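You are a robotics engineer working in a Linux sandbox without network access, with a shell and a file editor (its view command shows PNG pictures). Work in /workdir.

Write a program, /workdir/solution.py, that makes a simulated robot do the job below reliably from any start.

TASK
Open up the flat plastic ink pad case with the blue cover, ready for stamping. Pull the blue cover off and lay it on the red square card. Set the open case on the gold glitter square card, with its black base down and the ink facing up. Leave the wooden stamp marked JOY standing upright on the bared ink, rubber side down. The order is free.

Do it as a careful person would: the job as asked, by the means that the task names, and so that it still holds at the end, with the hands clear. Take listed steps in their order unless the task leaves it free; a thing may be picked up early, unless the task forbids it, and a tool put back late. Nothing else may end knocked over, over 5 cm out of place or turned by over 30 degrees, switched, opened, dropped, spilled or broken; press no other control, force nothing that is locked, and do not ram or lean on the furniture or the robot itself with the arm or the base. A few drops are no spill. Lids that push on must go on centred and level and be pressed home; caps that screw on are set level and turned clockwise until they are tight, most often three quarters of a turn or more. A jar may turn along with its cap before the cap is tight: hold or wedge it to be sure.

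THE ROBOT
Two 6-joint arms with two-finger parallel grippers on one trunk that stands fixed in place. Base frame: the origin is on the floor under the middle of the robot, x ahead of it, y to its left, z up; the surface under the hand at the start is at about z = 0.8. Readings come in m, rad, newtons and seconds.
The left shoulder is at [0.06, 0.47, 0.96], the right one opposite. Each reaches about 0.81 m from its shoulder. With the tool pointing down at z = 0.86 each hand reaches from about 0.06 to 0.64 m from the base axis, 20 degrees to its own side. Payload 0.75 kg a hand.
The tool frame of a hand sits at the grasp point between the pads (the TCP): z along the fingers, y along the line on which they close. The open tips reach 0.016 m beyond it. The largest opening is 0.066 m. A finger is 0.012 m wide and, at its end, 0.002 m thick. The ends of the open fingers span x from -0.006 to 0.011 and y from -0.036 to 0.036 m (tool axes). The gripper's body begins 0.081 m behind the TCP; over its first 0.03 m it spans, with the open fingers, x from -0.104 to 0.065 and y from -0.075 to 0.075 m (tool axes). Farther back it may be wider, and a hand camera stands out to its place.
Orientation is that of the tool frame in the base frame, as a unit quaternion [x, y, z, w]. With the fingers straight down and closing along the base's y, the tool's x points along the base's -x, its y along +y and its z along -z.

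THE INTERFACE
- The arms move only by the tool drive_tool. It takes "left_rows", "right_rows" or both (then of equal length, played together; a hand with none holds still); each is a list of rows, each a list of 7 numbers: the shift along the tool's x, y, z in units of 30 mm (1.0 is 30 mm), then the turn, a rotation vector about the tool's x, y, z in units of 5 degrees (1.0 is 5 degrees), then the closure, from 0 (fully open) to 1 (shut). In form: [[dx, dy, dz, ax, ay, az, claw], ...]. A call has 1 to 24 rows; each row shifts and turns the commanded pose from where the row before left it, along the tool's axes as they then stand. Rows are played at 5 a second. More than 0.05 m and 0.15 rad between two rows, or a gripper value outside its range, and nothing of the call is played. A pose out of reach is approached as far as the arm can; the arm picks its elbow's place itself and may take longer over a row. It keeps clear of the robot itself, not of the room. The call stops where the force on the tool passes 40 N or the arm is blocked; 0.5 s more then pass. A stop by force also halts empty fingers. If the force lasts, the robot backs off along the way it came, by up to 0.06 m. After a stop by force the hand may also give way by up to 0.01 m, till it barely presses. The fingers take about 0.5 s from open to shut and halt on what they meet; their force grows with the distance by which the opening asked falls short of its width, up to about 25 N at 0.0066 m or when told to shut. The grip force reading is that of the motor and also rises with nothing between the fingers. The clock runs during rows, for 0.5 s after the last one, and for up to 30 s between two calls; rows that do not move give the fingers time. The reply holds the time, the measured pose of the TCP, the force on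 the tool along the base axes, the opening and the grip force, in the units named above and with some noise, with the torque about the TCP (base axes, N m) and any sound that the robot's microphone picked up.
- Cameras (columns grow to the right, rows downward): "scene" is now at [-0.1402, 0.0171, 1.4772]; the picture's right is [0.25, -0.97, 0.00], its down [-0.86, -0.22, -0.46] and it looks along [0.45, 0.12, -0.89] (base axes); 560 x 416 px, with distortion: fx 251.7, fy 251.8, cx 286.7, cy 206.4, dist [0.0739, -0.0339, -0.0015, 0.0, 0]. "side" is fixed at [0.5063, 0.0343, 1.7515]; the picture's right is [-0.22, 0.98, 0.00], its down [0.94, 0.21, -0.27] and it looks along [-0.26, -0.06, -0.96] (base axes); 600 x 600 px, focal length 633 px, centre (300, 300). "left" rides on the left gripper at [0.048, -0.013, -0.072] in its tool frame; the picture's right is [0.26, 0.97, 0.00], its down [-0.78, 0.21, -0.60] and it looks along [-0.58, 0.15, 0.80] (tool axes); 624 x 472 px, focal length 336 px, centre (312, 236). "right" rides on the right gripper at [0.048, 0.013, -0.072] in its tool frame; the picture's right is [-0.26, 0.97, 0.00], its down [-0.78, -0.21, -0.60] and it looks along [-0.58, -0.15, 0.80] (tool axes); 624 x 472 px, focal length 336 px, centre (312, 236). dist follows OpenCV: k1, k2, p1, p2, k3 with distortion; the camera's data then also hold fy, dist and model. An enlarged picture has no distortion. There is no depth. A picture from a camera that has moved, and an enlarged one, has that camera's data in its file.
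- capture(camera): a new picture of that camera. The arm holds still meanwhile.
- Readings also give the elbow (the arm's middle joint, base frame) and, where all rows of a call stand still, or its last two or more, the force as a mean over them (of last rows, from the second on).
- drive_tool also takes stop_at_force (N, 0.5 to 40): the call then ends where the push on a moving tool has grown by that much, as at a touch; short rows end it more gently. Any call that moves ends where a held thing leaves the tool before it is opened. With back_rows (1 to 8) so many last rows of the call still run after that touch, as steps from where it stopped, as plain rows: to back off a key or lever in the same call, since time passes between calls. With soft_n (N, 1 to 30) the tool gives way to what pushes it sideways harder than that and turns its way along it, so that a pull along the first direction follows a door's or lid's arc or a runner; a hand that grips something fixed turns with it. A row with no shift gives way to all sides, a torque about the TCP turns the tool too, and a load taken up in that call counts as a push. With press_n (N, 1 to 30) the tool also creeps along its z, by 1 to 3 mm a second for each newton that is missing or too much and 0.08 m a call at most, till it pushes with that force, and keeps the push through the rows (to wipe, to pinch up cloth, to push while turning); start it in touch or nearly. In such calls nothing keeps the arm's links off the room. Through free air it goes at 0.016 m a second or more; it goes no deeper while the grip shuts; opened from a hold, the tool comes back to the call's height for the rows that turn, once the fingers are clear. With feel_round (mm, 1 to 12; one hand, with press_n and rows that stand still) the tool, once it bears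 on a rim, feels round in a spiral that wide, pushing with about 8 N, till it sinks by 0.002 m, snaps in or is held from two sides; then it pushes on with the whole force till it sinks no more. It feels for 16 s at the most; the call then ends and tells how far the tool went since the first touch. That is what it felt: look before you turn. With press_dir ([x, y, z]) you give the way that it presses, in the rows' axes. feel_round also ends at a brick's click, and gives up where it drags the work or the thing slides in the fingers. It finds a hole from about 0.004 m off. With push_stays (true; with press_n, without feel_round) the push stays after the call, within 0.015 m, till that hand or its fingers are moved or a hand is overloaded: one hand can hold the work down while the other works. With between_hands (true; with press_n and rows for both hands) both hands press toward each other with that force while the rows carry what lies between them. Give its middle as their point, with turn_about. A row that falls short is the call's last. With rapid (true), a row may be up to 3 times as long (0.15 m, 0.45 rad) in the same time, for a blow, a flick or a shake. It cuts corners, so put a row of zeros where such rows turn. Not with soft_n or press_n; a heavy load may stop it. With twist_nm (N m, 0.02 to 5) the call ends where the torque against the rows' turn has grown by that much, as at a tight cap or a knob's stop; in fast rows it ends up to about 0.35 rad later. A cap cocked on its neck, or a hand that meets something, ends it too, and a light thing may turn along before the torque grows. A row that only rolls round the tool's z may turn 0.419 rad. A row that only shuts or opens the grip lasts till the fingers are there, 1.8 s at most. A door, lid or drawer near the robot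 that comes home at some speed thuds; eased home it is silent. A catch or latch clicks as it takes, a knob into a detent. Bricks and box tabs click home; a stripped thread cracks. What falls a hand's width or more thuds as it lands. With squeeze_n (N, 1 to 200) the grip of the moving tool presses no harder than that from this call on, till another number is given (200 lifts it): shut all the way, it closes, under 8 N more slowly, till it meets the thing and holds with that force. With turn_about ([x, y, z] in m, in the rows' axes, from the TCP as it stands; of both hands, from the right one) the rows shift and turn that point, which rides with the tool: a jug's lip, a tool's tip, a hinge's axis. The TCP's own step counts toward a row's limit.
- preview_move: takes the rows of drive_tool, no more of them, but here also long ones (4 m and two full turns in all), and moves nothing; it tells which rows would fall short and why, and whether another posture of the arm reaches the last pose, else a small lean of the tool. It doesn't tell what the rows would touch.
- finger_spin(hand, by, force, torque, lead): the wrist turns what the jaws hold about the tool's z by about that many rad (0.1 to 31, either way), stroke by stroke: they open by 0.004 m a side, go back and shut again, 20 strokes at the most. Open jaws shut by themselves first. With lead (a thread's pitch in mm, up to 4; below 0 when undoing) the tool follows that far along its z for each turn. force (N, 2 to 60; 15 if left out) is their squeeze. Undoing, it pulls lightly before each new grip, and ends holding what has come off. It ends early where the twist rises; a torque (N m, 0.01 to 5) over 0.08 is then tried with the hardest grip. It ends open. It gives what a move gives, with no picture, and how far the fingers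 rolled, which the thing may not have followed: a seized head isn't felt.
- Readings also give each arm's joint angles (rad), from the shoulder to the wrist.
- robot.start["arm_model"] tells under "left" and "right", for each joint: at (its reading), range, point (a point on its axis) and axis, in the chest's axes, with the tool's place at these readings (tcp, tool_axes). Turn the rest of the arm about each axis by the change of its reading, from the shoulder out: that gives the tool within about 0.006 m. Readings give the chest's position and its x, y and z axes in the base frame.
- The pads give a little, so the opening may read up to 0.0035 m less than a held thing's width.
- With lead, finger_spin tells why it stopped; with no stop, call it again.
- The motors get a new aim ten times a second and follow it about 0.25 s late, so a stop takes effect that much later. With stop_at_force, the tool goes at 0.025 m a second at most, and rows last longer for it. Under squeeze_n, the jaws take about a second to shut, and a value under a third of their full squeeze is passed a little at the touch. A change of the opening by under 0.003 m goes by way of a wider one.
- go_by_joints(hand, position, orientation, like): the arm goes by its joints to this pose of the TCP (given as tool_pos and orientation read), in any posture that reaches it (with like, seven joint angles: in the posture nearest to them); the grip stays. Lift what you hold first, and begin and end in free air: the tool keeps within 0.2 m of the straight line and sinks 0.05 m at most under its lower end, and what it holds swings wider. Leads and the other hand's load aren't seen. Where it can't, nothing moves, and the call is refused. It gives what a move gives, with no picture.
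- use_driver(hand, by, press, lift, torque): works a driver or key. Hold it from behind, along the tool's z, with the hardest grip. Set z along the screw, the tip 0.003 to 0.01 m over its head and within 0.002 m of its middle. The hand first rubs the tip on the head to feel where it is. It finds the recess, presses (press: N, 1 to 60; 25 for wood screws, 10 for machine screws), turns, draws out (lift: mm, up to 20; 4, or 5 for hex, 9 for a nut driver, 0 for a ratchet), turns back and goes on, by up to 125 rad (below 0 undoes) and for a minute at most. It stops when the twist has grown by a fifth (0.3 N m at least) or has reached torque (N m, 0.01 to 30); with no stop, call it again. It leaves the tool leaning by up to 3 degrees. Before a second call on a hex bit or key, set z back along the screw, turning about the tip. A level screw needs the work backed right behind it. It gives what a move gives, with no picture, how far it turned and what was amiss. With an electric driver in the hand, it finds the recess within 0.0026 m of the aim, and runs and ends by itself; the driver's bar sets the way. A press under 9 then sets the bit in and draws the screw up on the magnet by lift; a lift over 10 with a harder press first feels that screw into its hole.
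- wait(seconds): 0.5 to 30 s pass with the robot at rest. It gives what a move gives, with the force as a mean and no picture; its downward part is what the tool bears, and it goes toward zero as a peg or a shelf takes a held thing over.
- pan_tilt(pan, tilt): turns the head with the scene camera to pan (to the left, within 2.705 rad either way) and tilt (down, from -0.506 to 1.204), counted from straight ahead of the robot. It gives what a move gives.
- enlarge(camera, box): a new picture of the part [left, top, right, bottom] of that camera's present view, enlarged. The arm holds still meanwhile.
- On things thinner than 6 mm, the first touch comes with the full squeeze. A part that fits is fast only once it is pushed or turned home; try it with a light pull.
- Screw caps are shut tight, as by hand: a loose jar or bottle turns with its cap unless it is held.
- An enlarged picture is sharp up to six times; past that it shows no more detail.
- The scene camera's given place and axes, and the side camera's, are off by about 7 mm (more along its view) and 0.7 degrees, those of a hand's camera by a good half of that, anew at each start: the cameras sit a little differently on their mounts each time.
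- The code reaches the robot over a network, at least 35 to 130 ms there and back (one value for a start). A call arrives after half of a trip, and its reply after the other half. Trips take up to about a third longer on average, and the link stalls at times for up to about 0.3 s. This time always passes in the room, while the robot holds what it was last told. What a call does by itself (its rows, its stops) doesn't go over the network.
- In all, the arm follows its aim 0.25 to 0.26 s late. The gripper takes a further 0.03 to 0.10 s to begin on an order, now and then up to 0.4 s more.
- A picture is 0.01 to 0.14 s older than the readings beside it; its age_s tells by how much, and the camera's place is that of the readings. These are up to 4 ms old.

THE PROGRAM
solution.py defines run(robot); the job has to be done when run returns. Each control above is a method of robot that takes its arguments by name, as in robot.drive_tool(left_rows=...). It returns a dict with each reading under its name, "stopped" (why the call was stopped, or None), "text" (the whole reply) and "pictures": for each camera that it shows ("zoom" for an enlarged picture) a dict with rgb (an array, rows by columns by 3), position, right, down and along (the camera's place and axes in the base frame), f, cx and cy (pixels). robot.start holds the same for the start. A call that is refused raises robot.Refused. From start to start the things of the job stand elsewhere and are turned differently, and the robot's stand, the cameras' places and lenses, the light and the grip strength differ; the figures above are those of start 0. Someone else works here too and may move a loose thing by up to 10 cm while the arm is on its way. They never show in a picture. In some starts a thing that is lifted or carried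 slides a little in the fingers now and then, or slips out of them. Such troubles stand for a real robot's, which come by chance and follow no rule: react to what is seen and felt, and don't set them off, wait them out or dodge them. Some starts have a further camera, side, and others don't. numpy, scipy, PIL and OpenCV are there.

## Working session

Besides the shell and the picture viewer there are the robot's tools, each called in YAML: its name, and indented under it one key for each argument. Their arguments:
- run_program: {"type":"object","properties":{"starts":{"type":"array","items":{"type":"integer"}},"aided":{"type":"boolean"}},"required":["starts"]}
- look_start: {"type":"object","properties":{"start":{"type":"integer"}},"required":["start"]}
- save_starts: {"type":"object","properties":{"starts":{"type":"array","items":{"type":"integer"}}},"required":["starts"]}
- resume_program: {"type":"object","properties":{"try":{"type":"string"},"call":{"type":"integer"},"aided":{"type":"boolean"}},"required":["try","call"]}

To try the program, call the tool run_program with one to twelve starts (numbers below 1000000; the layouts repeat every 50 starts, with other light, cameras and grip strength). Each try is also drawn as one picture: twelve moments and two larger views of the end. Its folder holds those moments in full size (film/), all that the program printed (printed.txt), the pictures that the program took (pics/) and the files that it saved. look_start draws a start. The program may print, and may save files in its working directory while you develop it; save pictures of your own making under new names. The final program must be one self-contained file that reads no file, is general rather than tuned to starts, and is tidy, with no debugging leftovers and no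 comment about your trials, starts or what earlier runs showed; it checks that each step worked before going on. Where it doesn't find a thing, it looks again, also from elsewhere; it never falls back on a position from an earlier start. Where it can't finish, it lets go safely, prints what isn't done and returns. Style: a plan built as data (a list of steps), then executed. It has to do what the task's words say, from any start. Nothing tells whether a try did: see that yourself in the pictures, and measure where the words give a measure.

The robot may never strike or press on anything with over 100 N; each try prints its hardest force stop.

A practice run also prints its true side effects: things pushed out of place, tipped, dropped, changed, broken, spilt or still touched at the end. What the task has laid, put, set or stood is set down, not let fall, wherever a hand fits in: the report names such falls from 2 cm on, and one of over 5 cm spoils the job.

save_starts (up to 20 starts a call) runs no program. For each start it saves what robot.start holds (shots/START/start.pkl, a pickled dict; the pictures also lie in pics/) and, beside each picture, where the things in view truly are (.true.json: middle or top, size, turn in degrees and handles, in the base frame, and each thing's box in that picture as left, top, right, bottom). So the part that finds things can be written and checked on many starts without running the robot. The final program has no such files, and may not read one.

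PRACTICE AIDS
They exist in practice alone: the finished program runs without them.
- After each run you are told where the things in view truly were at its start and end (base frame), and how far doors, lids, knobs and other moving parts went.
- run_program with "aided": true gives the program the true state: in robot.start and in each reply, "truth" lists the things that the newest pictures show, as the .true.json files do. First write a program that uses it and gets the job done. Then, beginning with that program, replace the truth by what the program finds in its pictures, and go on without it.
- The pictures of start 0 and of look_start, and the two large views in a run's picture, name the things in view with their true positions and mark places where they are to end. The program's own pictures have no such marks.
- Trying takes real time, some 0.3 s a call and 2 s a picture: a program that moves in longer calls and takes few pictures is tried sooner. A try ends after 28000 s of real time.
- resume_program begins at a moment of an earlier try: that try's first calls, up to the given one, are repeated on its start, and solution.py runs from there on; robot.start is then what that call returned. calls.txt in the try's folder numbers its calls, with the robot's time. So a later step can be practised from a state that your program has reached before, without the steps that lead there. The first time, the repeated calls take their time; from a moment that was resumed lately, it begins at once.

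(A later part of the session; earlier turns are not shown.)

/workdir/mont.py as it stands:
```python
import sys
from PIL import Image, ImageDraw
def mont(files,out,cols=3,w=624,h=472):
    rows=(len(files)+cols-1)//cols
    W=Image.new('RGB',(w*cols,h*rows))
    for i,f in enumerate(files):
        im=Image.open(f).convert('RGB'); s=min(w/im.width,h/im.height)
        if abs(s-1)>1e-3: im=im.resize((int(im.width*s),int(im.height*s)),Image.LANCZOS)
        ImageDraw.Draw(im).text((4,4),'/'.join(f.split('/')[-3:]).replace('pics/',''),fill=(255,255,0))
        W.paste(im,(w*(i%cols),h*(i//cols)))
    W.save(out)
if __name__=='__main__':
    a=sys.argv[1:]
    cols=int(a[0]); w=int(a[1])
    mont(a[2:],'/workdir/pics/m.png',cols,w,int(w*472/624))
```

```bash
cd /workdir; cat $(ls -d runs/* | tail -1)/printed.txt | cut -c1-260
```

```text
True
first          t=  3.4 pos [398.8  69.9 928.7] err [-1.2 -0.1  8.7] rot [-0.6 -0.5  0.3] [-2.7, 2.6, 4.0] [0.867, 0.625, 1.079, 0.002, 1.422, -0.698] None
{'stopped': None, 'text': 'every row is in reach', 'every row is in reach': '', 'truth': [{'name': 'blue ink pad', 'centre': [0.42, 0.07, 0.807], 'size': [0.075, 0.052, 0.014], 'yaw': -90.0, 'tilt': 0, 'foot_top_z': [0.8, 0.813]}, {'name': 'red square card', '
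[0, 0, 0]/5+0  t=  5.0 pos [399.2  69.7 927.7] err [-0.8 -0.3  7.7] rot [-0.8 -0.6  0.3] [2.7, -3.9, 5.0] [0.867, 0.627, 1.082, 0.0, 1.417, -0.698] None
[0, 0, 30]/3+0 t=  6.2 pos [398.7  70.8 949.1] err [-1.3  0.8 -0.9] rot [-0.1 -0.1  0.3] [-14.3, 17.0, -5.7] [0.867, 0.625, 1.012, 0.0, 1.503, -0.7] None
[0, 0, 0]/5+0  t=  7.7 pos [398.9  70.5 949.9] err [-1.1  0.5 -0.1] rot [-0.2 -0.2  0.3] [-13.8, 14.3, -6.4] [0.867, 0.625, 1.011, 0.0, 1.504, -0.7] None
[0, 0, 30]/3+0 t=  8.9 pos [398.3  71.  977.6] err [-1.7  1.  -2.4] rot [0.  0.  0.2] [-13.3, 15.5, -8.8] [0.867, 0.623, 0.92, 0.0, 1.599, -0.7] None
[0, 0, -30]/3+0 t= 10.0 pos [400.   69.1 956.5] err [ 0.  -0.9  6.5] rot [-0.5 -0.3  0.2] [6.6, -7.9, 6.0] [0.867, 0.625, 0.986, 0.0, 1.52, -0.7] None
[0, 0, 0]/5+0  t= 11.6 pos [400.1  69.2 956. ] err [ 0.1 -0.8  6. ] rot [-0.5 -0.3  0.2] [3.6, -3.2, 2.6] [0.867, 0.625, 0.99, 0.0, 1.517, -0.7] None
[0, 0, -30]/3+0 t= 12.8 pos [400.1  68.9 931.9] err [ 0.1 -1.1 11.9] rot [-0.7 -0.7  0.2] [4.3, -3.9, 6.7] [0.867, 0.627, 1.066, -0.002, 1.429, -0.7] None
[0, 0, 30]/1+0 t= 13.5 pos [397.6  71.7 945.8] err [-2.4  1.7 -4.2] rot [0.2 0.1 0.2] [-10.8, 13.0, -6.3] [0.867, 0.625, 1.021, -0.002, 1.499, -0.7] None
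[0, 0, -30]/1+0 t= 14.3 pos [399.2  69.9 928.2] err [-0.8 -0.1  8.2] rot [-0.6 -0.6  0.2] [4.9, -5.1, 6.0] [0.867, 0.627, 1.077, -0.002, 1.422, -0.7] None
[0, 0, 30]/10+0 t= 16.9 pos [398.7  70.5 949. ] err [-1.3  0.5 -1. ] rot [-0.1 -0.1  0.2] [-13.0, 15.9, -7.4] [0.867, 0.627, 1.011, -0.002, 1.504, -0.7] None
[0, 0, -30]/10+0 t= 19.6 pos [401.3  67.8 929.1] err [ 1.3 -2.2  9.1] rot [-0.8 -0.6  0.2] [3.5, -4.1, 7.9] [0.867, 0.637, 1.059, -0.002, 1.428, -0.7] None
[0, 0, 30]/3+5 t= 21.8 pos [398.2  71.  943.7] err [-1.8  1.  -6.3] rot [0.5 0.3 0.2] [-9.2, 10.3, -6.9] [0.867, 0.635, 1.012, -0.002, 1.504, -0.7] None
[0, 0, -30]/3+5 t= 23.9 pos [399.5  69.6 924.5] err [-0.5 -0.4  4.5] rot [-0.3 -0.3  0.2] [6.7, -7.2, 6.1] [0.867, 0.637, 1.073, -0.002, 1.424, -0.7] None
[0, 0, -2]/1+0 t= 24.7 pos [399.8  69.2 923.9] err [-0.2 -0.8  5.9] rot [-0.5 -0.5  0.2] [6.2, -7.1, 5.6] [0.867, 0.637, 1.075, -0.002, 1.417, -0.7] None
[0, 0, -2]/1+0 t= 25.5 pos [400.1  69.2 923.3] err [ 0.1 -0.8  7.3] rot [-0.6 -0.5  0.2] [5.2, -7.8, 6.0] [0.867, 0.637, 1.077, -0.002, 1.414, -0.702] None
[0, 0, -2]/1+0 t= 26.2 pos [400.5  68.9 922.8] err [ 0.5 -1.1  8.8] rot [-0.7 -0.6  0.2] [5.3, -6.3, 6.3] [0.867, 0.637, 1.079, -0.002, 1.41, -0.702] None
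[0, 0, -2]/1+0 t= 27.0 pos [400.8  68.1 921.9] err [ 0.8 -1.9  9.9] rot [-0.8 -0.6  0.2] [3.4, -3.8, 7.4] [0.867, 0.637, 1.08, -0.002, 1.405, -0.702] None
[0, 0, 2]/1+0  t= 27.7 pos [400.8  68.2 921.7] err [ 0.8 -1.8  7.7] rot [-0.8 -0.6  0.2] [-1.1, -0.1, 2.7] [0.867, 0.637, 1.082, -0.002, 1.405, -0.702] None
[0, 0, 2]/1+0  t= 28.5 pos [400.5  68.6 921.5] err [ 0.5 -1.4  5.5] rot [-0.7 -0.6  0.2] [-4.8, 4.2, 0.5] [0.867, 0.637, 1.082, -0.002, 1.407, -0.702] None
[0, 0, 2]/1+0  t= 29.3 pos [399.9  69.8 921.4] err [-0.1 -0.2  3.4] rot [-0.4 -0.4  0.2] [-12.8, 15.1, -3.2] [0.867, 0.637, 1.082, -0.002, 1.414, -0.702] None
[0, 0, 2]/1+0  t= 30.0 pos [399.8  70.1 921.9] err [-0.2  0.1  1.9] rot [-0.3 -0.3  0.2] [-15.1, 18.1, -5.0] [0.867, 0.637, 1.08, -0.002, 1.417, -0.702] None
[0, 0, 2]/1+0  t= 30.8 pos [399.3  70.  922.8] err [-0.7  0.   0.8] rot [-0.3 -0.3  0.2] [-10.6, 13.5, -4.0] [0.867, 0.637, 1.077, -0.002, 1.421, -0.702] None
[0, 0, 2]/1+0  t= 31.6 pos [399.2  70.3 924.3] err [-0.8  0.3  0.3] rot [-0.1 -0.2  0.2] [-14.2, 17.4, -5.5] [0.867, 0.637, 1.072, -0.002, 1.428, -0.702] None
[0, 0, 2]/1+0  t= 32.3 pos [399.2  70.1 926.6] err [-0.8  0.1  0.6] rot [-0.1 -0.2  0.2] [-13.9, 16.9, -5.8] [0.867, 0.637, 1.065, -0.002, 1.436, -0.702] None
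[0, 0, 2]/1+0  t= 33.1 pos [399.   70.3 926.8] err [-1.   0.3 -1.2] rot [ 0.  -0.2  0.2] [-5.8, 6.9, -3.5] [0.867, 0.637, 1.063, -0.002, 1.44, -0.702] None
[0, 0, -2]/1+0 t= 33.8 pos [399.   70.2 926.9] err [-1.   0.2  0.9] rot [ 0.  -0.2  0.2] [-3.1, 3.2, 0.3] [0.867, 0.639, 1.063, -0.002, 1.44, -0.702] None
[0, 0, -2]/1+0 t= 34.6 pos [399.2  70.  926.9] err [-0.8  0.   2.9] rot [-0.1 -0.2  0.2] [3.0, -3.9, 3.1] [0.867, 0.639, 1.063, -0.002, 1.438, -0.702] None
[0, 0, -2]/1+0 t= 35.4 pos [400.   69.3 926.6] err [ 0.  -0.7  4.6] rot [-0.3 -0.3  0.2] [5.3, -6.5, 4.5] [0.867, 0.639, 1.063, -0.002, 1.433, -0.702] None
[0, 0, -2]/1+0 t= 36.1 pos [399.8  69.1 924.8] err [-0.2 -0.9  4.8] rot [-0.4 -0.4  0.2] [6.8, -8.2, 5.9] [0.867, 0.639, 1.07, -0.002, 1.424, -0.702] None
[0, 0, 6]/1+0  t= 36.9 pos [398.8  70.6 924.5] err [-1.2  0.6 -1.5] rot [ 0.  -0.2  0.2] [-7.7, 9.4, -4.3] [0.867, 0.639, 1.07, -0.002, 1.433, -0.702] None
[0, 0, 6]/1+0  t= 37.6 pos [398.   71.6 925.9] err [-2.   1.6 -6.1] rot [0.4 0.2 0.2] [-9.7, 12.3, -7.1] [0.867, 0.639, 1.066, -0.002, 1.447, -0.702] None
[0, 0, 6]/1+0  t= 38.4 pos [397.8  71.8 931.2] err [-2.2  1.8 -6.8] rot [0.5 0.3 0.2] [-8.9, 10.5, -7.2] [0.867, 0.637, 1.049, -0.002, 1.466, -0.702] None
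[0, 0, -6]/1+0 t= 39.2 pos [399.   70.6 931.6] err [-1.   0.6 -0.4] rot [0.2 0.1 0.2] [3.6, -6.0, 2.6] [0.867, 0.637, 1.047, -0.002, 1.461, -0.702] None
[0, 0, -6]/1+0 t= 39.9 pos [400.1  69.3 928.8] err [ 0.1 -0.7  2.8] rot [-0.3 -0.3  0.2] [8.2, -9.9, 6.1] [0.867, 0.639, 1.056, -0.002, 1.44, -0.702] None
[0, 0, -6]/1+0 t= 40.7 pos [401.3  68.  928. ] err [ 1.3 -2.   8. ] rot [-0.6 -0.6  0.2] [5.2, -6.1, 5.3] [0.867, 0.639, 1.059, -0.002, 1.429, -0.702] None
[2, 0, 0]/1+0  t= 41.4 pos [401.3  68.2 926.8] err [-0.7 -1.8  6.8] rot [-0.5 -0.6  0.2] [-7.9, 9.3, 0.7] [0.867, 0.641, 1.059, -0.002, 1.429, -0.702] None
[2, 0, 0]/1+0  t= 42.2 pos [402.9  69.2 924.6] err [-1.1 -0.8  4.6] rot [-0.4 -0.4  0.1] [-17.8, 19.3, -4.3] [0.864, 0.644, 1.059, -0.002, 1.429, -0.705] None
[2, 0, 0]/1+0  t= 43.0 pos [404.7  69.1 924.7] err [-1.3 -0.9  4.7] rot [-0.5 -0.5  0.1] [-17.8, 19.5, -4.4] [0.862, 0.649, 1.051, -0.002, 1.429, -0.707] None
[2, 0, 0]/1+0  t= 43.7 pos [406.5  69.  925.6] err [-1.5 -1.   5.6] rot [-0.5 -0.5  0.1] [-18.3, 20.2, -4.1] [0.859, 0.654, 1.037, -0.002, 1.438, -0.71] None
[-2, 0, 0]/1+0 t= 44.5 pos [406.5  69.1 925.3] err [ 0.5 -0.9  5.3] rot [-0.3 -0.5  0.2] [7.9, -7.8, 5.4] [0.859, 0.656, 1.037, -0.002, 1.438, -0.71] None
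[-2, 0, 0]/1+0 t= 45.2 pos [405.9  70.1 923.2] err [1.9 0.1 3.2] rot [-0.2 -0.3  0.2] [8.2, -10.4, 5.2] [0.859, 0.656, 1.044, -0.002, 1.438, -0.71] None
[-2, 0, 0]/1+0 t= 46.0 pos [403.8  70.  921.5] err [1.8 0.  1.5] rot [ 0.1 -0.1  0.2] [10.2, -11.2, 4.6] [0.862, 0.656, 1.049, -0.002, 1.438, -0.707] None
[-2, 0, 0]/1+0 t= 46.8 pos [401.7  70.7 918. ] err [ 1.7  0.7 -2. ] rot [0.4 0.2 0.2] [12.6, -13.7, 3.2] [0.864, 0.656, 1.061, -0.002, 1.431, -0.705] None
[0, 2, 0]/1+0  t= 47.5 pos [400.9  71.4 915.5] err [ 0.9 -0.6 -4.5] rot [0.5 0.3 0.1] [13.9, -15.4, 3.1] [0.864, 0.656, 1.07, -0.002, 1.428, -0.705] None
[0, 2, 0]/1+0  t= 48.3 pos [399.6  72.6 912.5] err [-0.4 -1.4 -7.5] rot [0.7 0.6 0.2] [15.5, -18.4, 2.7] [0.864, 0.656, 1.08, -0.002, 1.422, -0.705] None
[0, 2, 0]/1+0  t= 49.0 pos [398.7  74.2 909.8] err [ -1.3  -1.8 -10.2] rot [1.  0.8 0.2] [18.2, -21.7, 1.6] [0.864, 0.656, 1.089, -0.002, 1.419, -0.705] None
[0, 2, 0]/1+0  t= 49.8 pos [398.8  76.4 907.2] err [ -1.2  -1.6 -12.8] rot [1.2 1.1 0.2] [19.1, -22.7, 1.2] [0.86, 0.654, 1.1, -0.002, 1.415, -0.709] None
[0, -2, 0]/1+0 t= 50.6 pos [399.   76.8 907.1] err [ -1.    0.8 -12.9] rot [1.2 1.1 0.2] [17.4, -19.2, -0.1] [0.86, 0.654, 1.1, -0.002, 1.415, -0.709] None
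[0, -2, 0]/1+0 t= 51.3 pos [399.   76.7 907.3] err [ -1.    2.7 -12.7] rot [1.2 0.9 0.2] [-0.6, 1.7, -6.6] [0.86, 0.654, 1.1, -0.002, 1.414, -0.709] None
[0, -2, 0]/1+0 t= 52.1 pos [399.3  74.7 909.4] err [ -0.7   2.7 -10.6] rot [1.1 0.7 0.2] [-4.9, 8.3, -7.7] [0.862, 0.654, 1.094, -0.002, 1.415, -0.707] None
[0, -2, 0]/1+0 t= 52.9 pos [399.6  72.9 913. ] err [-0.4  2.9 -7. ] rot [0.6 0.5 0.2] [-7.7, 11.4, -7.6] [0.864, 0.653, 1.082, -0.002, 1.421, -0.705] None
[30, 0, 0]/3+0 t= 54.0 pos [428.   68.5 925.7] err [-2.  -1.5  5.7] rot [-0.2 -0.4  0.2] [-20.8, 21.6, -5.8] [0.829, 0.726, 0.909, -0.002, 1.499, -0.738] None
[-30, 0, 0]/3+0 t= 55.2 pos [401.9  70.9 906.8] err [  1.9   0.9 -13.2] rot [1.3 1.  0.2] [20.5, -22.1, 0.8] [0.862, 0.682, 1.054, -0.002, 1.435, -0.707] None
[0, 30, 0]/3+0 t= 56.3 pos [398.5  99.6 907.6] err [ -1.5  -0.4 -12.4] rot [1.1 1.1 0.2] [17.9, -19.2, -0.1] [0.831, 0.585, 1.222, -0.002, 1.361, -0.738] None
[0, -30, 0]/3+0 t= 57.5 pos [400.4  74.3 925.2] err [0.4 4.3 5.2] rot [-0.4 -0.4  0.2] [-16.5, 20.0, -5.1] [0.86, 0.623, 1.096, -0.002, 1.414, -0.709] None
wait           t= 63.1 pos [400.5  72.8 925.6] err [0.5 2.8 5.6] rot [-0.6 -0.4  0.2] [-11.2, 13.0, -2.6] [0.862, 0.627, 1.087, -0.002, 1.417, -0.707] None
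```

```bash
mkdir -p /workdir/dev; cd /workdir/dev; cat > kin.py <<'E'
import numpy as np, pickle
from scipy.spatial.transform import Rotation as Rot
IDX=[0,1,3,4,5,6]
def rotv(v): return Rot.from_rotvec(v).as_matrix()
def logm(R): return Rot.from_matrix(R).as_rotvec()
def orth(M):
    u,_,vt=np.linalg.svd(M); return u@vt
def axrot(a,t):
    K=np.array([[0,-a[2],a[1]],[a[2],0,-a[0]],[-a[1],a[0],0]])
    return np.eye(3)+np.sin(t)*K+(1-np.cos(t))*K@K
class Kin:
    def __init__(s,start,h):
        m=start['arm_model'][h]
        C=np.array(start['chest axes']).T; c=np.array(start['chest position'])
        s.q0=np.array(m['at'])[IDX]; s.rng=np.array(m['range'])[IDX]
        s.pt=np.array(m['point'])[IDX]@C.T+c
        ax=np.array(m['axis'])[IDX]@C.T; s.ax=ax/np.linalg.norm(ax,axis=1)[:,None]
        s.p0=C@np.array(m['tcp'])+c; s.R0=orth(C@np.array(m['tool_axes']).T)
    def fk(s,q,jac=False):
        R=np.eye(3); t=np.zeros(3); A=[];P=[]
        for i in range(6):
            A.append(R@s.ax[i]); P.append(R@s.pt[i]+t)
            Ri=axrot(s.ax[i],q[i]-s.q0[i]); t=t+R@(s.pt[i]-Ri@s.pt[i]); R=R@Ri
        p=R@s.p0+t; R=R@s.R0
        if not jac: return p,R
        A=np.array(A);P=np.array(P)
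        return p,R,np.vstack([np.cross(A,p-P).T,A.T])
    def ik(s,p,R,q,n=40):
        q=np.array(q,float)
        for _ in range(n):
            p1,R1,J=s.fk(q,True)
            e=np.r_[p-p1,logm(R@R1.T)]
            if np.abs(e).max()<1e-6: break
            dq=np.linalg.solve(J.T@J+1e-6*np.eye(6),J.T@e)
            q=np.clip(q+dq*min(1,0.3/np.abs(dq).max()),s.rng[:,0],s.rng[:,1])
        return q,np.abs(e).max()
def pose(r,h): return np.array(r[h+'_tool_pos']), Rot.from_quat(r[h+'_orientation']).as_matrix()
def joints(r,h): return np.array(r[h+'_joint angles'])[IDX]
E
cd ..; cat > solution.py <<'E'
import sys; sys.path.insert(0,'/workdir/dev')
from kin import *
def run(robot):
    r=robot.start; rng=np.random.default_rng(0)
    K={h:Kin(r,h) for h in ('left','right')}
    cmd={h:pose(r,h) for h in K}
    log=[]
    def go(T,n):
        nonlocal r
        rows={}
        for h in K:
            p,R=cmd[h]; p1,R1=T[h]; rv=logm(R.T@R1); out=[]
            for i in range(n):
                Ri=R@rotv(rv*i/n); out.append(list(Ri.T@((p1-p)/n)/0.03)+list(np.degrees(rv/n)/5)+[0])
            rows[h+'_rows']=out; cmd[h]=T[h]
        r=robot.drive_tool(**rows)
        log.append((dict(cmd),{k:v for k,v in r.items() if k not in('pictures','truth')}))
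    D=np.diag([-1.,1,-1])
    home={'left':(np.array([0.38,0.16,0.92]),rotv([np.radians(-30),0,0])@rotv([0,0,-np.pi/2])@D),'right':(np.array([0.38,-0.16,0.92]),rotv([np.radians(40),0,0])@rotv([0,0,np.pi/2])@D)}
    go(home,16)
    for it in range(14):
        q={h:K[h].ik(*home[h],joints(r,h))[0]+rng.uniform(-1,1,6)*[0.08,0.07,0.1,0.15,0.15,0.15] for h in K}
        go({h:K[h].fk(q[h]) for h in K},6)
        d={h:rng.choice([-1,1],6) for h in K}
        for k in range(10):
            q={h:q[h]+d[h]*[0.002,0.006,0.005,0.003,0.003,0.003] for h in K}
            go({h:K[h].fk(q[h]) for h in K},1)
    pickle.dump(({k:v for k,v in robot.start.items() if k!='pictures'},log),open('log.pkl','wb'))
E
```

```text
(no output)
```

run_program:
  starts: [1,2]
  aided: true

```text
start 1: the program ran to its end; ended at 139 s after 155 calls; force stops 0; side effects: none; picture: runs/004_start1/film.png
truly, at the start (base frame, m): blue ink pad middle [0.42, 0.07, 0.807], turned -90.0 degrees; red square card middle [0.367, 0.188, 0.8], turned 31.0 degrees; gold glitter card middle [0.389, -0.075, 0.8], turned 138.0 degrees; joy stamp middle [0.291, -0.108, 0.813], turned 112.0 degrees; blue ink pad lid middle [0.42, 0.07, 0.812], turned -90.0 degrees; small acrylic block middle [0.562, 0.042, 0.809], turned -75.0 degrees; medium silver snowflake middle [0.577, 0.052, 0.804], turned -88.0 degrees; teal sparkle pen middle [0.477, -0.315, 0.806], turned 92.0 degrees; glue nozzle middle [0.617, 0.062, 0.816], turned -5.0 degrees; silver sparkle pen middle [0.514, -0.318, 0.806], turned 95.0 degrees; fine-tip glue bottle middle [0.614, 0.022, 0.816], turned -5.0 degrees; small silver snowflake middle [0.619, 0.083, 0.804], turned -67.0 degrees; white card panel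 middle [0.618, 0.045, 0.804], turned -129.0 degrees; grid paper pad middle [0.624, 0.039, 0.802], turned -90.0 degrees; teal pen cap middle [0.479, -0.37, 0.806], turned 92.0 degrees; large acrylic block middle [0.505, 0.325, 0.806], turned -82.0 degrees
truly, at the end (base frame, m): blue ink pad middle [0.42, 0.07, 0.807], turned -90.0 degrees; red square card middle [0.367, 0.188, 0.8], turned 31.0 degrees; gold glitter card middle [0.389, -0.075, 0.8], turned 138.0 degrees; joy stamp middle [0.291, -0.108, 0.813], turned 112.0 degrees; blue ink pad lid middle [0.42, 0.07, 0.812], turned -90.0 degrees; teal sparkle pen middle [0.477, -0.315, 0.806], turned 92.0 degrees; small acrylic block middle [0.562, 0.042, 0.809], turned -75.0 degrees; medium silver snowflake middle [0.577, 0.052, 0.804], turned -88.0 degrees; teal pen cap middle [0.479, -0.37, 0.806], turned 92.0 degrees; large acrylic block middle [0.505, 0.325, 0.806], turned -82.0 degrees; small silver snowflake middle [0.619, 0.083, 0.804], turned -67.0 degrees; glue nozzle middle [0.617, 0.062, 0.816], turned -5.0 degrees; white card panel middle [0.618, 0.045, 0.804], turned -129.0 degrees; silver pen cap middle [0.519, -0.374, 0.806], turned 95.0 degrees; fine-tip glue bottle middle [0.614, 0.022, 0.816], turned -5.0 degrees; grid paper pad middle [0.624, 0.039, 0.802], turned -90.0 degrees

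start 2: the program ran to its end; ended at 143 s after 155 calls; force stops 0; side effects: none; picture: runs/004_start2/film.png
truly, at the start (base frame, m): blue ink pad middle [0.42, 0.07, 0.807], turned -90.0 degrees; red square card middle [0.305, 0.23, 0.8], turned 24.0 degrees; gold glitter card middle [0.387, -0.061, 0.8], turned -83.0 degrees; joy stamp middle [0.298, -0.122, 0.813], turned -169.0 degrees; blue ink pad lid middle [0.42, 0.07, 0.812], turned -90.0 degrees; teal sparkle pen middle [0.477, -0.315, 0.806], turned 92.0 degrees; silver sparkle pen middle [0.514, -0.318, 0.806], turned 95.0 degrees; small acrylic block middle [0.562, 0.042, 0.809], turned -75.0 degrees; teal pen cap middle [0.479, -0.37, 0.806], turned 92.0 degrees; medium silver snowflake middle [0.577, 0.052, 0.804], turned -88.0 degrees; gold sparkle pen middle [0.551, -0.322, 0.806], turned 98.0 degrees; large acrylic block middle [0.505, 0.325, 0.806], turned -82.0 degrees; silver pen cap middle [0.519, -0.374, 0.806], turned 95.0 degrees; glue nozzle middle [0.617, 0.062, 0.816], turned -5.0 degrees; fine-tip glue bottle middle [0.614, 0.022, 0.816], turned -5.0 degrees; wax picker middle [0.585, -0.297, 0.804], turned -3.0 degrees
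truly, at the end (base frame, m): blue ink pad middle [0.42, 0.07, 0.807], turned -90.0 degrees; red square card middle [0.305, 0.23, 0.8], turned 24.0 degrees; gold glitter card middle [0.387, -0.061, 0.8], turned -83.0 degrees; joy stamp middle [0.298, -0.122, 0.813], turned -169.0 degrees; blue ink pad lid middle [0.42, 0.07, 0.812], turned -90.0 degrees; teal sparkle pen middle [0.477, -0.315, 0.806], turned 92.0 degrees; small acrylic block middle [0.562, 0.042, 0.809], turned -75.0 degrees; medium silver snowflake middle [0.577, 0.052, 0.804], turned -88.0 degrees; teal pen cap middle [0.479, -0.37, 0.806], turned 92.0 degrees; large acrylic block middle [0.505, 0.325, 0.806], turned -82.0 degrees; small silver snowflake middle [0.619, 0.083, 0.804], turned -67.0 degrees; glue nozzle middle [0.617, 0.062, 0.816], turned -5.0 degrees; silver pen cap middle [0.519, -0.374, 0.806], turned 95.0 degrees; white card panel middle [0.618, 0.045, 0.804], turned -129.0 degrees; fine-tip glue bottle middle [0.614, 0.022, 0.816], turned -5.0 degrees; grid paper pad middle [0.624, 0.039, 0.802], turned -90.0 degrees
```

```bash
cd /workdir/dev; python3 -c "import matplotlib; print(matplotlib.__version__)"; cat > an1.py <<'E'
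from kin import *
import sys
np.set_printoptions(precision=1,suppress=True,linewidth=200)
for run in sys.argv[1:]:
  st,log=pickle.load(open(f'../runs/{run}/log.pkl','rb'))
  for h in ('left','right'):
    K=Kin(st,h); E=[];Q=[];QC=[];fe=[];T=[]
    for c,r in log:
        qj=joints(r,h); p,R=pose(r,h)
        p1,R1,J=K.fk(qj,True); fe.append(np.r_[(p1-p)*1000,np.degrees(logm(R1@R.T))])
        q=K.ik(p,R,qj)[0]; qc=K.ik(*c[h],qj)[0]
        Q.append(q);QC.append(qc)
        T.append(J.T@np.r_[r[h+'_contact_force'],r[h+'_moment']])
    Q=np.array(Q);QC=np.array(QC);E=(QC-Q)*1000;T=np.array(T)
    print(run,h,'fk err mean',np.mean(fe,0),'sd',np.std(fe,0))
    dQ=np.diff(Q,axis=0,prepend=Q[:1])*1000
    big=np.arange(len(Q))%11==1
    for j in range(6):
        s=''
        for nm,m in (('big',big),('small',~big)):
          for sg in (1,-1):
            k=m&(sg*dQ[:,j]>1.5)
            s+=' | %s%+d %5.1f sd %4.1f n%3d'%(nm,sg,E[k,j].mean() if k.any() else 0,E[k,j].std() if k.any() else 0,k.sum())
        a=np.polyfit(E[:,j]/1000,T[:,j],1)
        print('  j',j,s,' kp %.1f off %.2f res %.2f'%(a[0],a[1],np.std(np.polyval(a,E[:,j]/1000)-T[:,j])))
E
python3 an1.py 004_start1 004_start2
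```

```text
004_start1 left fk err mean [ 0.1 -0.  -0.2 -0.  -0.   0. ] sd [0.3 0.2 0.3 0.1 0.1 0.1]
  j 0  | big+1   4.5 sd  3.4 n  7 | big-1  -1.8 sd  3.6 n  6 | small+1   4.3 sd  2.0 n 36 | small-1  -0.0 sd  1.7 n 34  kp -77.3 off 0.29 res 1.01
  j 1  | big+1  13.9 sd  6.1 n  5 | big-1 -22.4 sd  4.2 n  7 | small+1  15.8 sd  2.5 n 53 | small-1 -23.4 sd  3.0 n 33  kp -84.0 off 0.65 res 1.50
  j 2  | big+1   4.8 sd  3.4 n  5 | big-1 -14.1 sd  4.6 n  9 | small+1   1.9 sd  3.1 n 46 | small-1 -12.1 sd  4.1 n 64  kp -372.9 off -1.45 res 1.82
  j 3  | big+1  -6.5 sd  3.9 n  9 | big-1 -17.8 sd  2.0 n  5 | small+1 -10.5 sd  4.6 n 47 | small-1 -11.7 sd  3.4 n 55  kp -44.0 off -0.71 res 0.56
  j 4  | big+1   7.4 sd  3.2 n  5 | big-1  -2.8 sd  3.0 n  9 | small+1   3.9 sd  3.8 n 49 | small-1  -0.5 sd  4.7 n 42  kp -6.3 off 0.25 res 1.92
  j 5  | big+1  14.6 sd  5.6 n  6 | big-1   9.8 sd  6.3 n  8 | small+1  11.3 sd  4.6 n 59 | small-1  12.2 sd  4.7 n 47  kp 0.0 off -0.01 res 0.07
004_start1 right fk err mean [ 0.1 -0.1 -0.2 -0.  -0.  -0. ] sd [0.3 0.2 0.3 0.1 0.1 0.1]
  j 0  | big+1   2.6 sd  2.3 n  7 | big-1  -0.9 sd  0.8 n  7 | small+1   2.7 sd  1.8 n 32 | small-1   0.4 sd  1.5 n 41  kp 42.4 off 0.01 res 1.16
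  j 1  | big+1  14.1 sd  5.4 n  5 | big-1 -21.8 sd  6.1 n  7 | small+1  13.4 sd  2.2 n 66 | small-1 -24.2 sd  3.3 n 37  kp -94.7 off 0.27 res 1.14
  j 2  | big+1   7.6 sd  7.5 n  6 | big-1  -7.1 sd  5.2 n  5 | small+1   7.1 sd  3.1 n 51 | small-1  -6.2 sd  3.5 n 55  kp -346.3 off 0.64 res 1.63
  j 3  | big+1  -2.0 sd  3.7 n  6 | big-1  -6.4 sd  4.6 n  8 | small+1  -6.5 sd  4.7 n 58 | small-1  -4.9 sd  4.1 n 52  kp 1.4 off -0.10 res 0.67
  j 4  | big+1  -1.0 sd  4.6 n 10 | big-1  -7.2 sd  5.3 n  4 | small+1  -2.3 sd  3.1 n 39 | small-1  -5.5 sd  3.5 n 51  kp -27.7 off 0.03 res 1.65
  j 5  | big+1   5.8 sd  6.8 n  9 | big-1  -1.8 sd  4.8 n  5 | small+1   2.2 sd  4.7 n 48 | small-1   6.1 sd  4.2 n 60  kp -3.6 off 0.01 res 0.06
004_start2 left fk err mean [-0.  -0.1 -0.2  0.   0.   0. ] sd [0.3 0.2 0.4 0.1 0.1 0.1]
  j 0  | big+1   5.4 sd  2.6 n  6 | big-1   0.8 sd  1.1 n  6 | small+1   5.5 sd  1.9 n 40 | small-1  -0.0 sd  2.1 n 32  kp -80.2 off 0.36 res 0.84
  j 1  | big+1   6.7 sd  4.8 n  6 | big-1 -27.3 sd  2.3 n  6 | small+1  10.1 sd  2.1 n 54 | small-1 -26.8 sd  1.7 n 34  kp -84.6 off 0.07 res 1.17
  j 2  | big+1   9.6 sd  3.0 n  5 | big-1  -7.1 sd  4.0 n  9 | small+1   4.9 sd  2.6 n 50 | small-1  -3.8 sd  3.6 n 59  kp -380.0 off 0.42 res 1.76
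  j 3  | big+1  -4.6 sd  4.6 n  9 | big-1 -15.5 sd  4.0 n  5 | small+1  -8.2 sd  5.1 n 45 | small-1  -9.5 sd  3.9 n 60  kp -41.7 off -0.54 res 0.43
  j 4  | big+1  -2.1 sd  2.8 n  5 | big-1  -8.5 sd  2.6 n  9 | small+1  -2.6 sd  4.2 n 50 | small-1  -6.3 sd  3.8 n 47  kp -26.2 off 0.05 res 1.67
  j 5  | big+1  11.2 sd  2.6 n  6 | big-1   6.0 sd  5.9 n  8 | small+1   7.2 sd  4.9 n 64 | small-1  10.0 sd  5.6 n 45  kp 0.2 off -0.01 res 0.06
004_start2 right fk err mean [-0.1 -0.2 -0.2  0.  -0.  -0. ] sd [0.3 0.2 0.3 0.1 0.1 0.1]
  j 0  | big+1   4.2 sd  2.6 n  7 | big-1  -2.8 sd  2.2 n  7 | small+1   3.4 sd  2.0 n 39 | small-1  -1.2 sd  1.9 n 37  kp -42.8 off 0.08 res 1.10
  j 1  | big+1  13.1 sd  3.0 n  7 | big-1 -18.8 sd  6.4 n  7 | small+1  13.4 sd  2.2 n 70 | small-1 -20.7 sd  2.7 n 40  kp -86.6 off 0.39 res 1.18
  j 2  | big+1   5.3 sd  3.6 n  7 | big-1  -7.1 sd  2.5 n  5 | small+1   6.5 sd  2.1 n 49 | small-1  -8.1 sd  2.9 n 55  kp -359.3 off 0.21 res 1.22
  j 3  | big+1   3.2 sd  3.7 n  6 | big-1  -8.1 sd  5.7 n  8 | small+1  -3.4 sd  4.2 n 46 | small-1  -2.8 sd  4.9 n 52  kp 25.4 off -0.03 res 0.65
  j 4  | big+1   0.1 sd  3.5 n 10 | big-1  -8.8 sd  3.4 n  4 | small+1  -2.0 sd  3.4 n 39 | small-1  -7.2 sd  3.4 n 48  kp 4.9 off 0.16 res 1.63
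  j 5  | big+1   3.6 sd  7.2 n  9 | big-1  -5.9 sd  4.7 n  5 | small+1  -0.8 sd  5.0 n 56 | small-1   2.6 sd  4.4 n 50  kp 0.1 off 0.00 res 0.07Traceback (most recent call last):
  File "<string>", line 1, in <module>
    import matplotlib; print(matplotlib.__version__)
    ^^^^^^^^^^^^^^^^^
ModuleNotFoundError: No module named 'matplotlib'
```

```bash
cd /workdir/dev; cat > mot.py <<'E'
from kin import *
np.set_printoptions(precision=1,suppress=True,linewidth=200)
DOWN=np.diag([-1.,1,-1])
def Rz(a): return rotv([0,0,a])
def grasp_R(heading,lean):
    """tool +x (camera side) points along heading; the tool leans back, away from heading"""
    return Rz(heading+np.pi)@DOWN@rotv([0,lean,0])
class Arm(Kin):
    def __init__(s,start,h):
        super().__init__(start,h); s.h=h
        s.cmd=pose(start,h); s.claw=0.0
        s.hi=np.array([3,13,6,2,3,2])*1e-3; s.lo=np.array([-3,-23,-7,-2,-3,-2])*1e-3
        s.read(start); s.qc=s.q.copy()
    def read(s,r):
        s.p,s.R=pose(r,s.h); s.q=s.ik(s.p,s.R,joints(r,s.h))[0]
        s.opening=r[s.h+'_opening']; s.force=np.array(r[s.h+'_contact_force'])
    def rows(s,p1,R1,n):
        rv=logm(s.R.T@R1); q=s.q; off=s.qc-s.q; out=[]; s.way=np.zeros(6); s.travel=np.zeros(6)
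        mid=(s.hi+s.lo)/2; half=(s.hi-s.lo)/2
        off=np.clip(off,mid-0.6*half,mid+0.6*half); last=s.q.copy()
        for i in range(1,n+1):
            qn,e=s.ik(s.p+(p1-s.p)*i/n,s.R@rotv(rv*i/n),q)
            if e>1e-3: print('IK fail',s.h,e)
            d=qn-last; mv=np.abs(d)>0.0012
            s.travel=np.where(mv,np.where(np.sign(d)==s.way,s.travel,0)+np.abs(d),s.travel)
            s.way=np.where(mv,np.sign(d),s.way); last=np.where(mv,qn,last)
            off=np.where(mv,np.where(d>0,s.hi,s.lo),off); q=qn
            out+=s.step(q+off)
        s.q_before=s.q.copy()
        return out
    def step(s,qc):
        p,R=s.fk(qc); p0,R0=s.cmd; s.cmd=(p,R); s.qc=qc
        return [list(R0.T@(p-p0)/0.03)+list(np.degrees(logm(R0.T@R))/5)+[s.claw]]
    def learn(s):
        e=s.qc-s.q; moved=(s.q-s.q_before)*s.way
        for j in range(6):
            if s.way[j]==0: continue
            edge=s.hi if s.way[j]>0 else s.lo; other=s.lo if s.way[j]>0 else s.hi
            d=e[j]-edge[j]
            if s.travel[j]>0.0012:
                edge[j]+=0.6*d
                if j not in (1,2): other[j]+=0.6*d
class Bot:
    def __init__(s,robot):
        s.robot=robot; s.r=robot.start; s.arm={h:Arm(s.r,h) for h in ('left','right')}
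    def take(s,r):
        s.r=r
        for a in s.arm.values(): a.read(r)
        if r['stopped']: print('STOPPED',r['stopped'])
        return r
    def move(s,step=0.03,learn=True,kw={},**T):
        n=1
        for h,(p,R) in T.items():
            a=s.arm[h]; n=max(n,int(np.ceil(np.linalg.norm(p-a.p)/step)),int(np.ceil(np.linalg.norm(logm(a.R.T@R))/0.1)))
        rows={h:s.arm[h].rows(*T[h],n) for h in T}
        for i in range(0,n,24):
            s.take(s.robot.drive_tool(**{h+'_rows':rows[h][i:i+24] for h in T},**kw))
        if learn:
            for h in T: s.arm[h].learn()
    def settle(s,tol=0.001,n=4,step=0.03,**T):
        for i in range(n):
            s.move(step=step,**T)
            E={h:(s.arm[h].p-T[h][0]) for h in T}
            print('   settle',i,{h:e*1000 for h,e in E.items()})
            T={h:T[h] for h in T if np.linalg.norm(E[h])>tol}
            if not T: break
    def grip(s,h,claw,**kw):
        s.arm[h].claw=claw
        s.take(s.robot.drive_tool(**{h+'_rows':[[0]*6+[claw]]},**kw)); return s.arm[h].opening
    def truth(s,name):
        return [t for t in s.r['truth'] if t['name']==name][0]
    def show(s,tag):
        o=tag
        for h,a in s.arm.items(): o+=' | %s %s op %.1f F %s'%(h[0],a.p*1000,a.opening*1000,a.force)
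        for t in s.r.get('truth',[]):
            if t['name'].startswith('blue ink'): o+=' | %s %s y%d t%d'%(t['name'][9:],np.round(np.array(t['centre'])*1000).astype(int).tolist(),t['yaw'],t['tilt'])
        print(o)
    def zoom(s,P,half=30,cam='scene'):
        c=s.robot.start['pictures'][cam]; d=np.array(P)-c['position']
        u=c['cx']+c['f']*(d@c['right'])/(d@c['along']); v=c['cy']+c['f']*(d@c['down'])/(d@c['along'])
        x=s.robot.enlarge(camera=cam,box=[int(u-half*1.33),int(v-half),int(u+half*1.33),int(v+half)]); s.r=dict(s.r,truth=x.get('truth',[])); return x
E
cd ..; cat > solution.py <<'E'
import sys; sys.path.insert(0,'/workdir/dev')
from mot import *
def run(robot):
    b=Bot(robot); L,R=b.arm['left'],b.arm['right']
    c=np.array(b.truth('blue ink pad lid')['centre']); c[2]=0.8
    al=np.radians(33); ar=np.radians(38)
    RL=grasp_R(-np.pi/2,al); RR=grasp_R(np.pi/2,ar)
    print(RL,RR)
    tipL=c+[0,0.010,0.013]; tipR=c+[0,-0.028,0.004]
    pL=tipL-RL[:,2]*0.016; pR=tipR-RR[:,2]*0.016
    b.settle(left=(pL+[0,0.05,0.08],RL),right=(pR+[0,-0.06,0.08],RR),n=2)
    robot.capture(camera='left'); robot.capture(camera='right')
    b.settle(right=(pR+[0,0,0.03],RR)); robot.capture(camera='right')
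    b.settle(right=(pR+[0,0,0.008],RR),step=0.008); b.show('r above')
    for dz in (0.004,0,-0.004,-0.008):
        b.move(right=(pR+[0,0,dz],RR),learn=False); b.show('r %g'%dz)
    robot.capture(camera='right'); b.zoom(c+[0,0,0.02])
    b.grip('right',1,squeeze_n=14); b.show('r grip')
    b.settle(left=(pL+[0,0.005,0.03],RL)); robot.capture(camera='left'); b.show('l above')
    b.settle(left=(pL,RL),step=0.008); robot.capture(camera='left')
    b.grip('left',1); b.zoom(c+[0,0,0.02]); b.show('l grip')
    for dz in (0.005,0.01,0.02,0.03,0.04,0.05):
        b.move(left=(pL+[0,0,dz],RL),learn=False,step=0.006); b.zoom(c+[0,0,0.02]); b.show('pull %g'%dz)
E
```

```text
(no output)
```

run_program:
  starts: [1]
  aided: true

```text
start 1: the program ran to its end; ended at 29 s after 38 calls; force stops 0; side effects: ink blue is still touched; ink blue/cap is still touched; picture: runs/005_start1/film.png
truly, at the start (base frame, m): blue ink pad middle [0.42, 0.07, 0.807], turned -90.0 degrees; red square card middle [0.367, 0.188, 0.8], turned 31.0 degrees; gold glitter card middle [0.389, -0.075, 0.8], turned 138.0 degrees; joy stamp middle [0.291, -0.108, 0.813], turned 112.0 degrees; blue ink pad lid middle [0.42, 0.07, 0.812], turned -90.0 degrees; small acrylic block middle [0.562, 0.042, 0.809], turned -75.0 degrees; medium silver snowflake middle [0.577, 0.052, 0.804], turned -88.0 degrees; teal sparkle pen middle [0.477, -0.315, 0.806], turned 92.0 degrees; glue nozzle middle [0.617, 0.062, 0.816], turned -5.0 degrees; silver sparkle pen middle [0.514, -0.318, 0.806], turned 95.0 degrees; fine-tip glue bottle middle [0.614, 0.022, 0.816], turned -5.0 degrees; small silver snowflake middle [0.619, 0.083, 0.804], turned -67.0 degrees; white card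 panel middle [0.618, 0.045, 0.804], turned -129.0 degrees; grid paper pad middle [0.624, 0.039, 0.802], turned -90.0 degrees; teal pen cap middle [0.479, -0.37, 0.806], turned 92.0 degrees; large acrylic block middle [0.505, 0.325, 0.806], turned -82.0 degrees
truly, at the end (base frame, m): blue ink pad middle [0.414, 0.081, 0.814], turned -91.0 degrees; red square card middle [0.367, 0.188, 0.8], turned 31.0 degrees; gold glitter card middle [0.389, -0.075, 0.8], turned 138.0 degrees; joy stamp middle [0.291, -0.108, 0.813], turned 112.0 degrees; blue ink pad lid middle [0.414, 0.076, 0.833], turned -91.0 degrees; small acrylic block middle [0.562, 0.042, 0.809], turned -75.0 degrees; medium silver snowflake middle [0.577, 0.052, 0.804], turned -88.0 degrees; fine-tip glue bottle middle [0.614, 0.022, 0.816], turned -5.0 degrees; glue nozzle middle [0.617, 0.062, 0.816], turned -5.0 degrees; white card panel middle [0.618, 0.045, 0.804], turned -129.0 degrees; small silver snowflake middle [0.619, 0.083, 0.804], turned -67.0 degrees; grid paper pad middle [0.624, 0.039, 0.802], turned -90.0 degrees; large silver snowflake middle [0.634, 0.016, 0.804], turned -33.0 degrees; large acrylic block middle [0.505, 0.325, 0.806], turned -82.0 degrees; cream note card middle [0.605, 0.325, 0.8], turned -87.0 degrees; teal sparkle pen middle [0.477, -0.315, 0.806], turned 92.0 degrees
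11.2 12.3 -5.3] | pad [420, 70, 807] y-90 t0 | pad lid [420, 70, 812] y-90 t0
r 0.004 | l [418.5 138.2 905.8] op 66.0 F [11.9 -5.1 -3.9] | r [420.   31.9 820.3] op 66.0 F [-2.6 -1.7  6. ] | pad [420, 70, 807] y-90 t0 | pad lid [420, 70, 812] y-90 t0
r 0 | l [418.4 138.2 905.9] op 66.0 F [11.5 -5.9 -4.2] | r [420.7  31.8 820.1] op 65.6 F [-6.1 -6.2  9.2] | pad [420, 70, 807] y-90 t0 | pad lid [420, 70, 812] y-90 t0
r -0.004 | l [418.6 138.5 906.1] op 66.0 F [11.2 -5.8 -3.8] | r [421.5  32.5 819.8] op 65.3 F [ -8.2 -12.1  12.1] | pad [420, 70, 807] y-90 t0 | pad lid [420, 70, 812] y-90 t0
r -0.008 | l [418.5 138.5 906.2] op 66.0 F [ 9.9 -5.7 -3.6] | r [422.4  33.2 819.7] op 64.9 F [-12.  -15.9  15.3] | pad [420, 70, 807] y-90 t0 | pad lid [420, 70, 812] y-90 t0
r grip | l [418.4 138.4 906.4] op 66.0 F [ 9.5 -4.5 -4.2] | r [426.9  32.6 818.9] op 52.4 F [-2.9 -7.9 10.7] | pad [423, 71, 807] y-88 t0 | pad lid [423, 71, 812] y-88 t0
   settle 0 {'left': array([-0.1,  0.5,  0.7])}
l above | l [419.9  94.2 857.1] op 66.0 F [-12.5  10.7   3.4] | r [426.9  32.7 818.9] op 52.4 F [-1.9 -6.5 10.7] | pad [423, 71, 807] y-88 t0 | pad lid [423, 71, 812] y-88 t0
   settle 0 {'left': array([ 0.2, -0.8,  1.9])}
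   settle 1 {'left': array([-0.3, -0.8, -0.3])}
l grip | l [421.9  89.9 825.6] op 51.7 F [-1.9  3.3  7.1] | r [425.6  33.4 819. ] op 52.4 F [-2.3 -5.7 10.8] | pad [421, 72, 807] y-87 t0 | pad lid [421, 72, 812] y-87 t0
pull 0.005 | l [421.5  90.2 826.8] op 51.7 F [  1.5  -1.1 -13.6] | r [425.4  33.8 819.1] op 52.4 F [-2.5 -5.  11. ] | pad [421, 73, 807] y-88 t1 | pad lid [421, 73, 813] y-87 t1
pull 0.01 | l [420.4  91.  827.8] op 51.7 F [  3.   -1.5 -15.9] | r [424.1  35.1 819.4] op 52.4 F [-1.7 -4.7 11.3] | pad [420, 74, 808] y-88 t2 | pad lid [420, 74, 813] y-88 t2
pull 0.02 | l [418.   92.3 831.6] op 51.3 F [  2.   -0.5 -19.2] | r [421.6  37.3 819.4] op 52.4 F [-3.8 -3.7 10.7] | pad [417, 76, 811] y-88 t6 | pad lid [417, 75, 816] y-88 t6
pull 0.03 | l [416.3  93.  837. ] op 51.3 F [  1.4  -2.8 -22. ] | r [418.9  39.4 819.7] op 52.4 F [-5.8 -4.8 10.7] | pad [415, 78, 815] y-89 t12 | pad lid [415, 77, 820] y-89 t12
pull 0.04 | l [416.2  90.6 849. ] op 51.3 F [  4.4  -6.  -19.3] | r [417.5  40.5 819.5] op 52.0 F [-3.8 -1.9 10.3] | pad [414, 79, 815] y-90 t13 | pad lid [415, 75, 829] y-91 t26
pull 0.05 | l [416.   90.3 854. ] op 51.3 F [  3.   -5.7 -24.6] | r [417.2  41.1 819.7] op 51.7 F [-9.3 -5.2  9.3] | pad [414, 81, 814] y-91 t10 | pad lid [414, 76, 833] y-91 t29
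```

```bash
cd /workdir/runs/005_start1; head -24 printed.txt | cut -c1-150| tail -18; cd pics; ls *.png | tr '\n' ' '; F=($(ls *zoom.png)); G=($(ls *right.png)); H=($(ls *left.png)); python3 ../../../mont.py 3 560 ${G[-1]} ${H[-1]} ${F[1]} ${F[4]} ${F[5]} ${F[7]}
```

```text
   settle 1 {'left': array([-0.4, -0.4, -1.5])}
   settle 0 {'right': array([-0.2, -0.5, -2.7])}
   settle 1 {'right': array([ 0.5,  1.8, -1.8])}
   settle 2 {'right': array([-0.7, -1.6, -5.1])}
   settle 3 {'right': array([-1.3, -0.8, -1.8])}
   settle 0 {'right': array([1.1, 1.7, 3. ])}
   settle 1 {'right': array([0.6, 1.8, 1.5])}
   settle 2 {'right': array([-0.2,  0.3, -0.5])}
r above | l [418.5 138.2 905.7] op 66.0 F [11.9 -5.6 -4.1] | r [419.8  32.4 824.1] op 66.0 F [11.2 12.3 -5.3] | pad [420, 70, 807] y-90 t0 | pad lid [
r 0.004 | l [418.5 138.2 905.8] op 66.0 F [11.9 -5.1 -3.9] | r [420.   31.9 820.3] op 66.0 F [-2.6 -1.7  6. ] | pad [420, 70, 807] y-90 t0 | pad lid [
r 0 | l [418.4 138.2 905.9] op 66.0 F [11.5 -5.9 -4.2] | r [420.7  31.8 820.1] op 65.6 F [-6.1 -6.2  9.2] | pad [420, 70, 807] y-90 t0 | pad lid [420,
r -0.004 | l [418.6 138.5 906.1] op 66.0 F [11.2 -5.8 -3.8] | r [421.5  32.5 819.8] op 65.3 F [ -8.2 -12.1  12.1] | pad [420, 70, 807] y-90 t0 | pad l
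r -0.008 | l [418.5 138.5 906.2] op 66.0 F [ 9.9 -5.7 -3.6] | r [422.4  33.2 819.7] op 64.9 F [-12.  -15.9  15.3] | pad [420, 70, 807] y-90 t0 | pad l
r grip | l [418.4 138.4 906.4] op 66.0 F [ 9.5 -4.5 -4.2] | r [426.9  32.6 818.9] op 52.4 F [-2.9 -7.9 10.7] | pad [423, 71, 807] y-88 t0 | pad lid [4
   settle 0 {'left': array([-0.1,  0.5,  0.7])}
l above | l [419.9  94.2 857.1] op 66.0 F [-12.5  10.7   3.4] | r [426.9  32.7 818.9] op 52.4 F [-1.9 -6.5 10.7] | pad [423, 71, 807] y-88 t0 | pad li
   settle 0 {'left': array([ 0.2, -0.8,  1.9])}
   settle 1 {'left': array([-0.3, -0.8, -0.3])}
000_left.png 000_right.png 000_scene.png 000_side.png 003_left.png 004_right.png 010_right.png 019_right.png 020_zoom.png 024_left.png 027_left.png 029_zoom.png 031_zoom.png 034_zoom.png 036_zoom.png 038_zoom.png 040_zoom.png 043_zoom.png 
```

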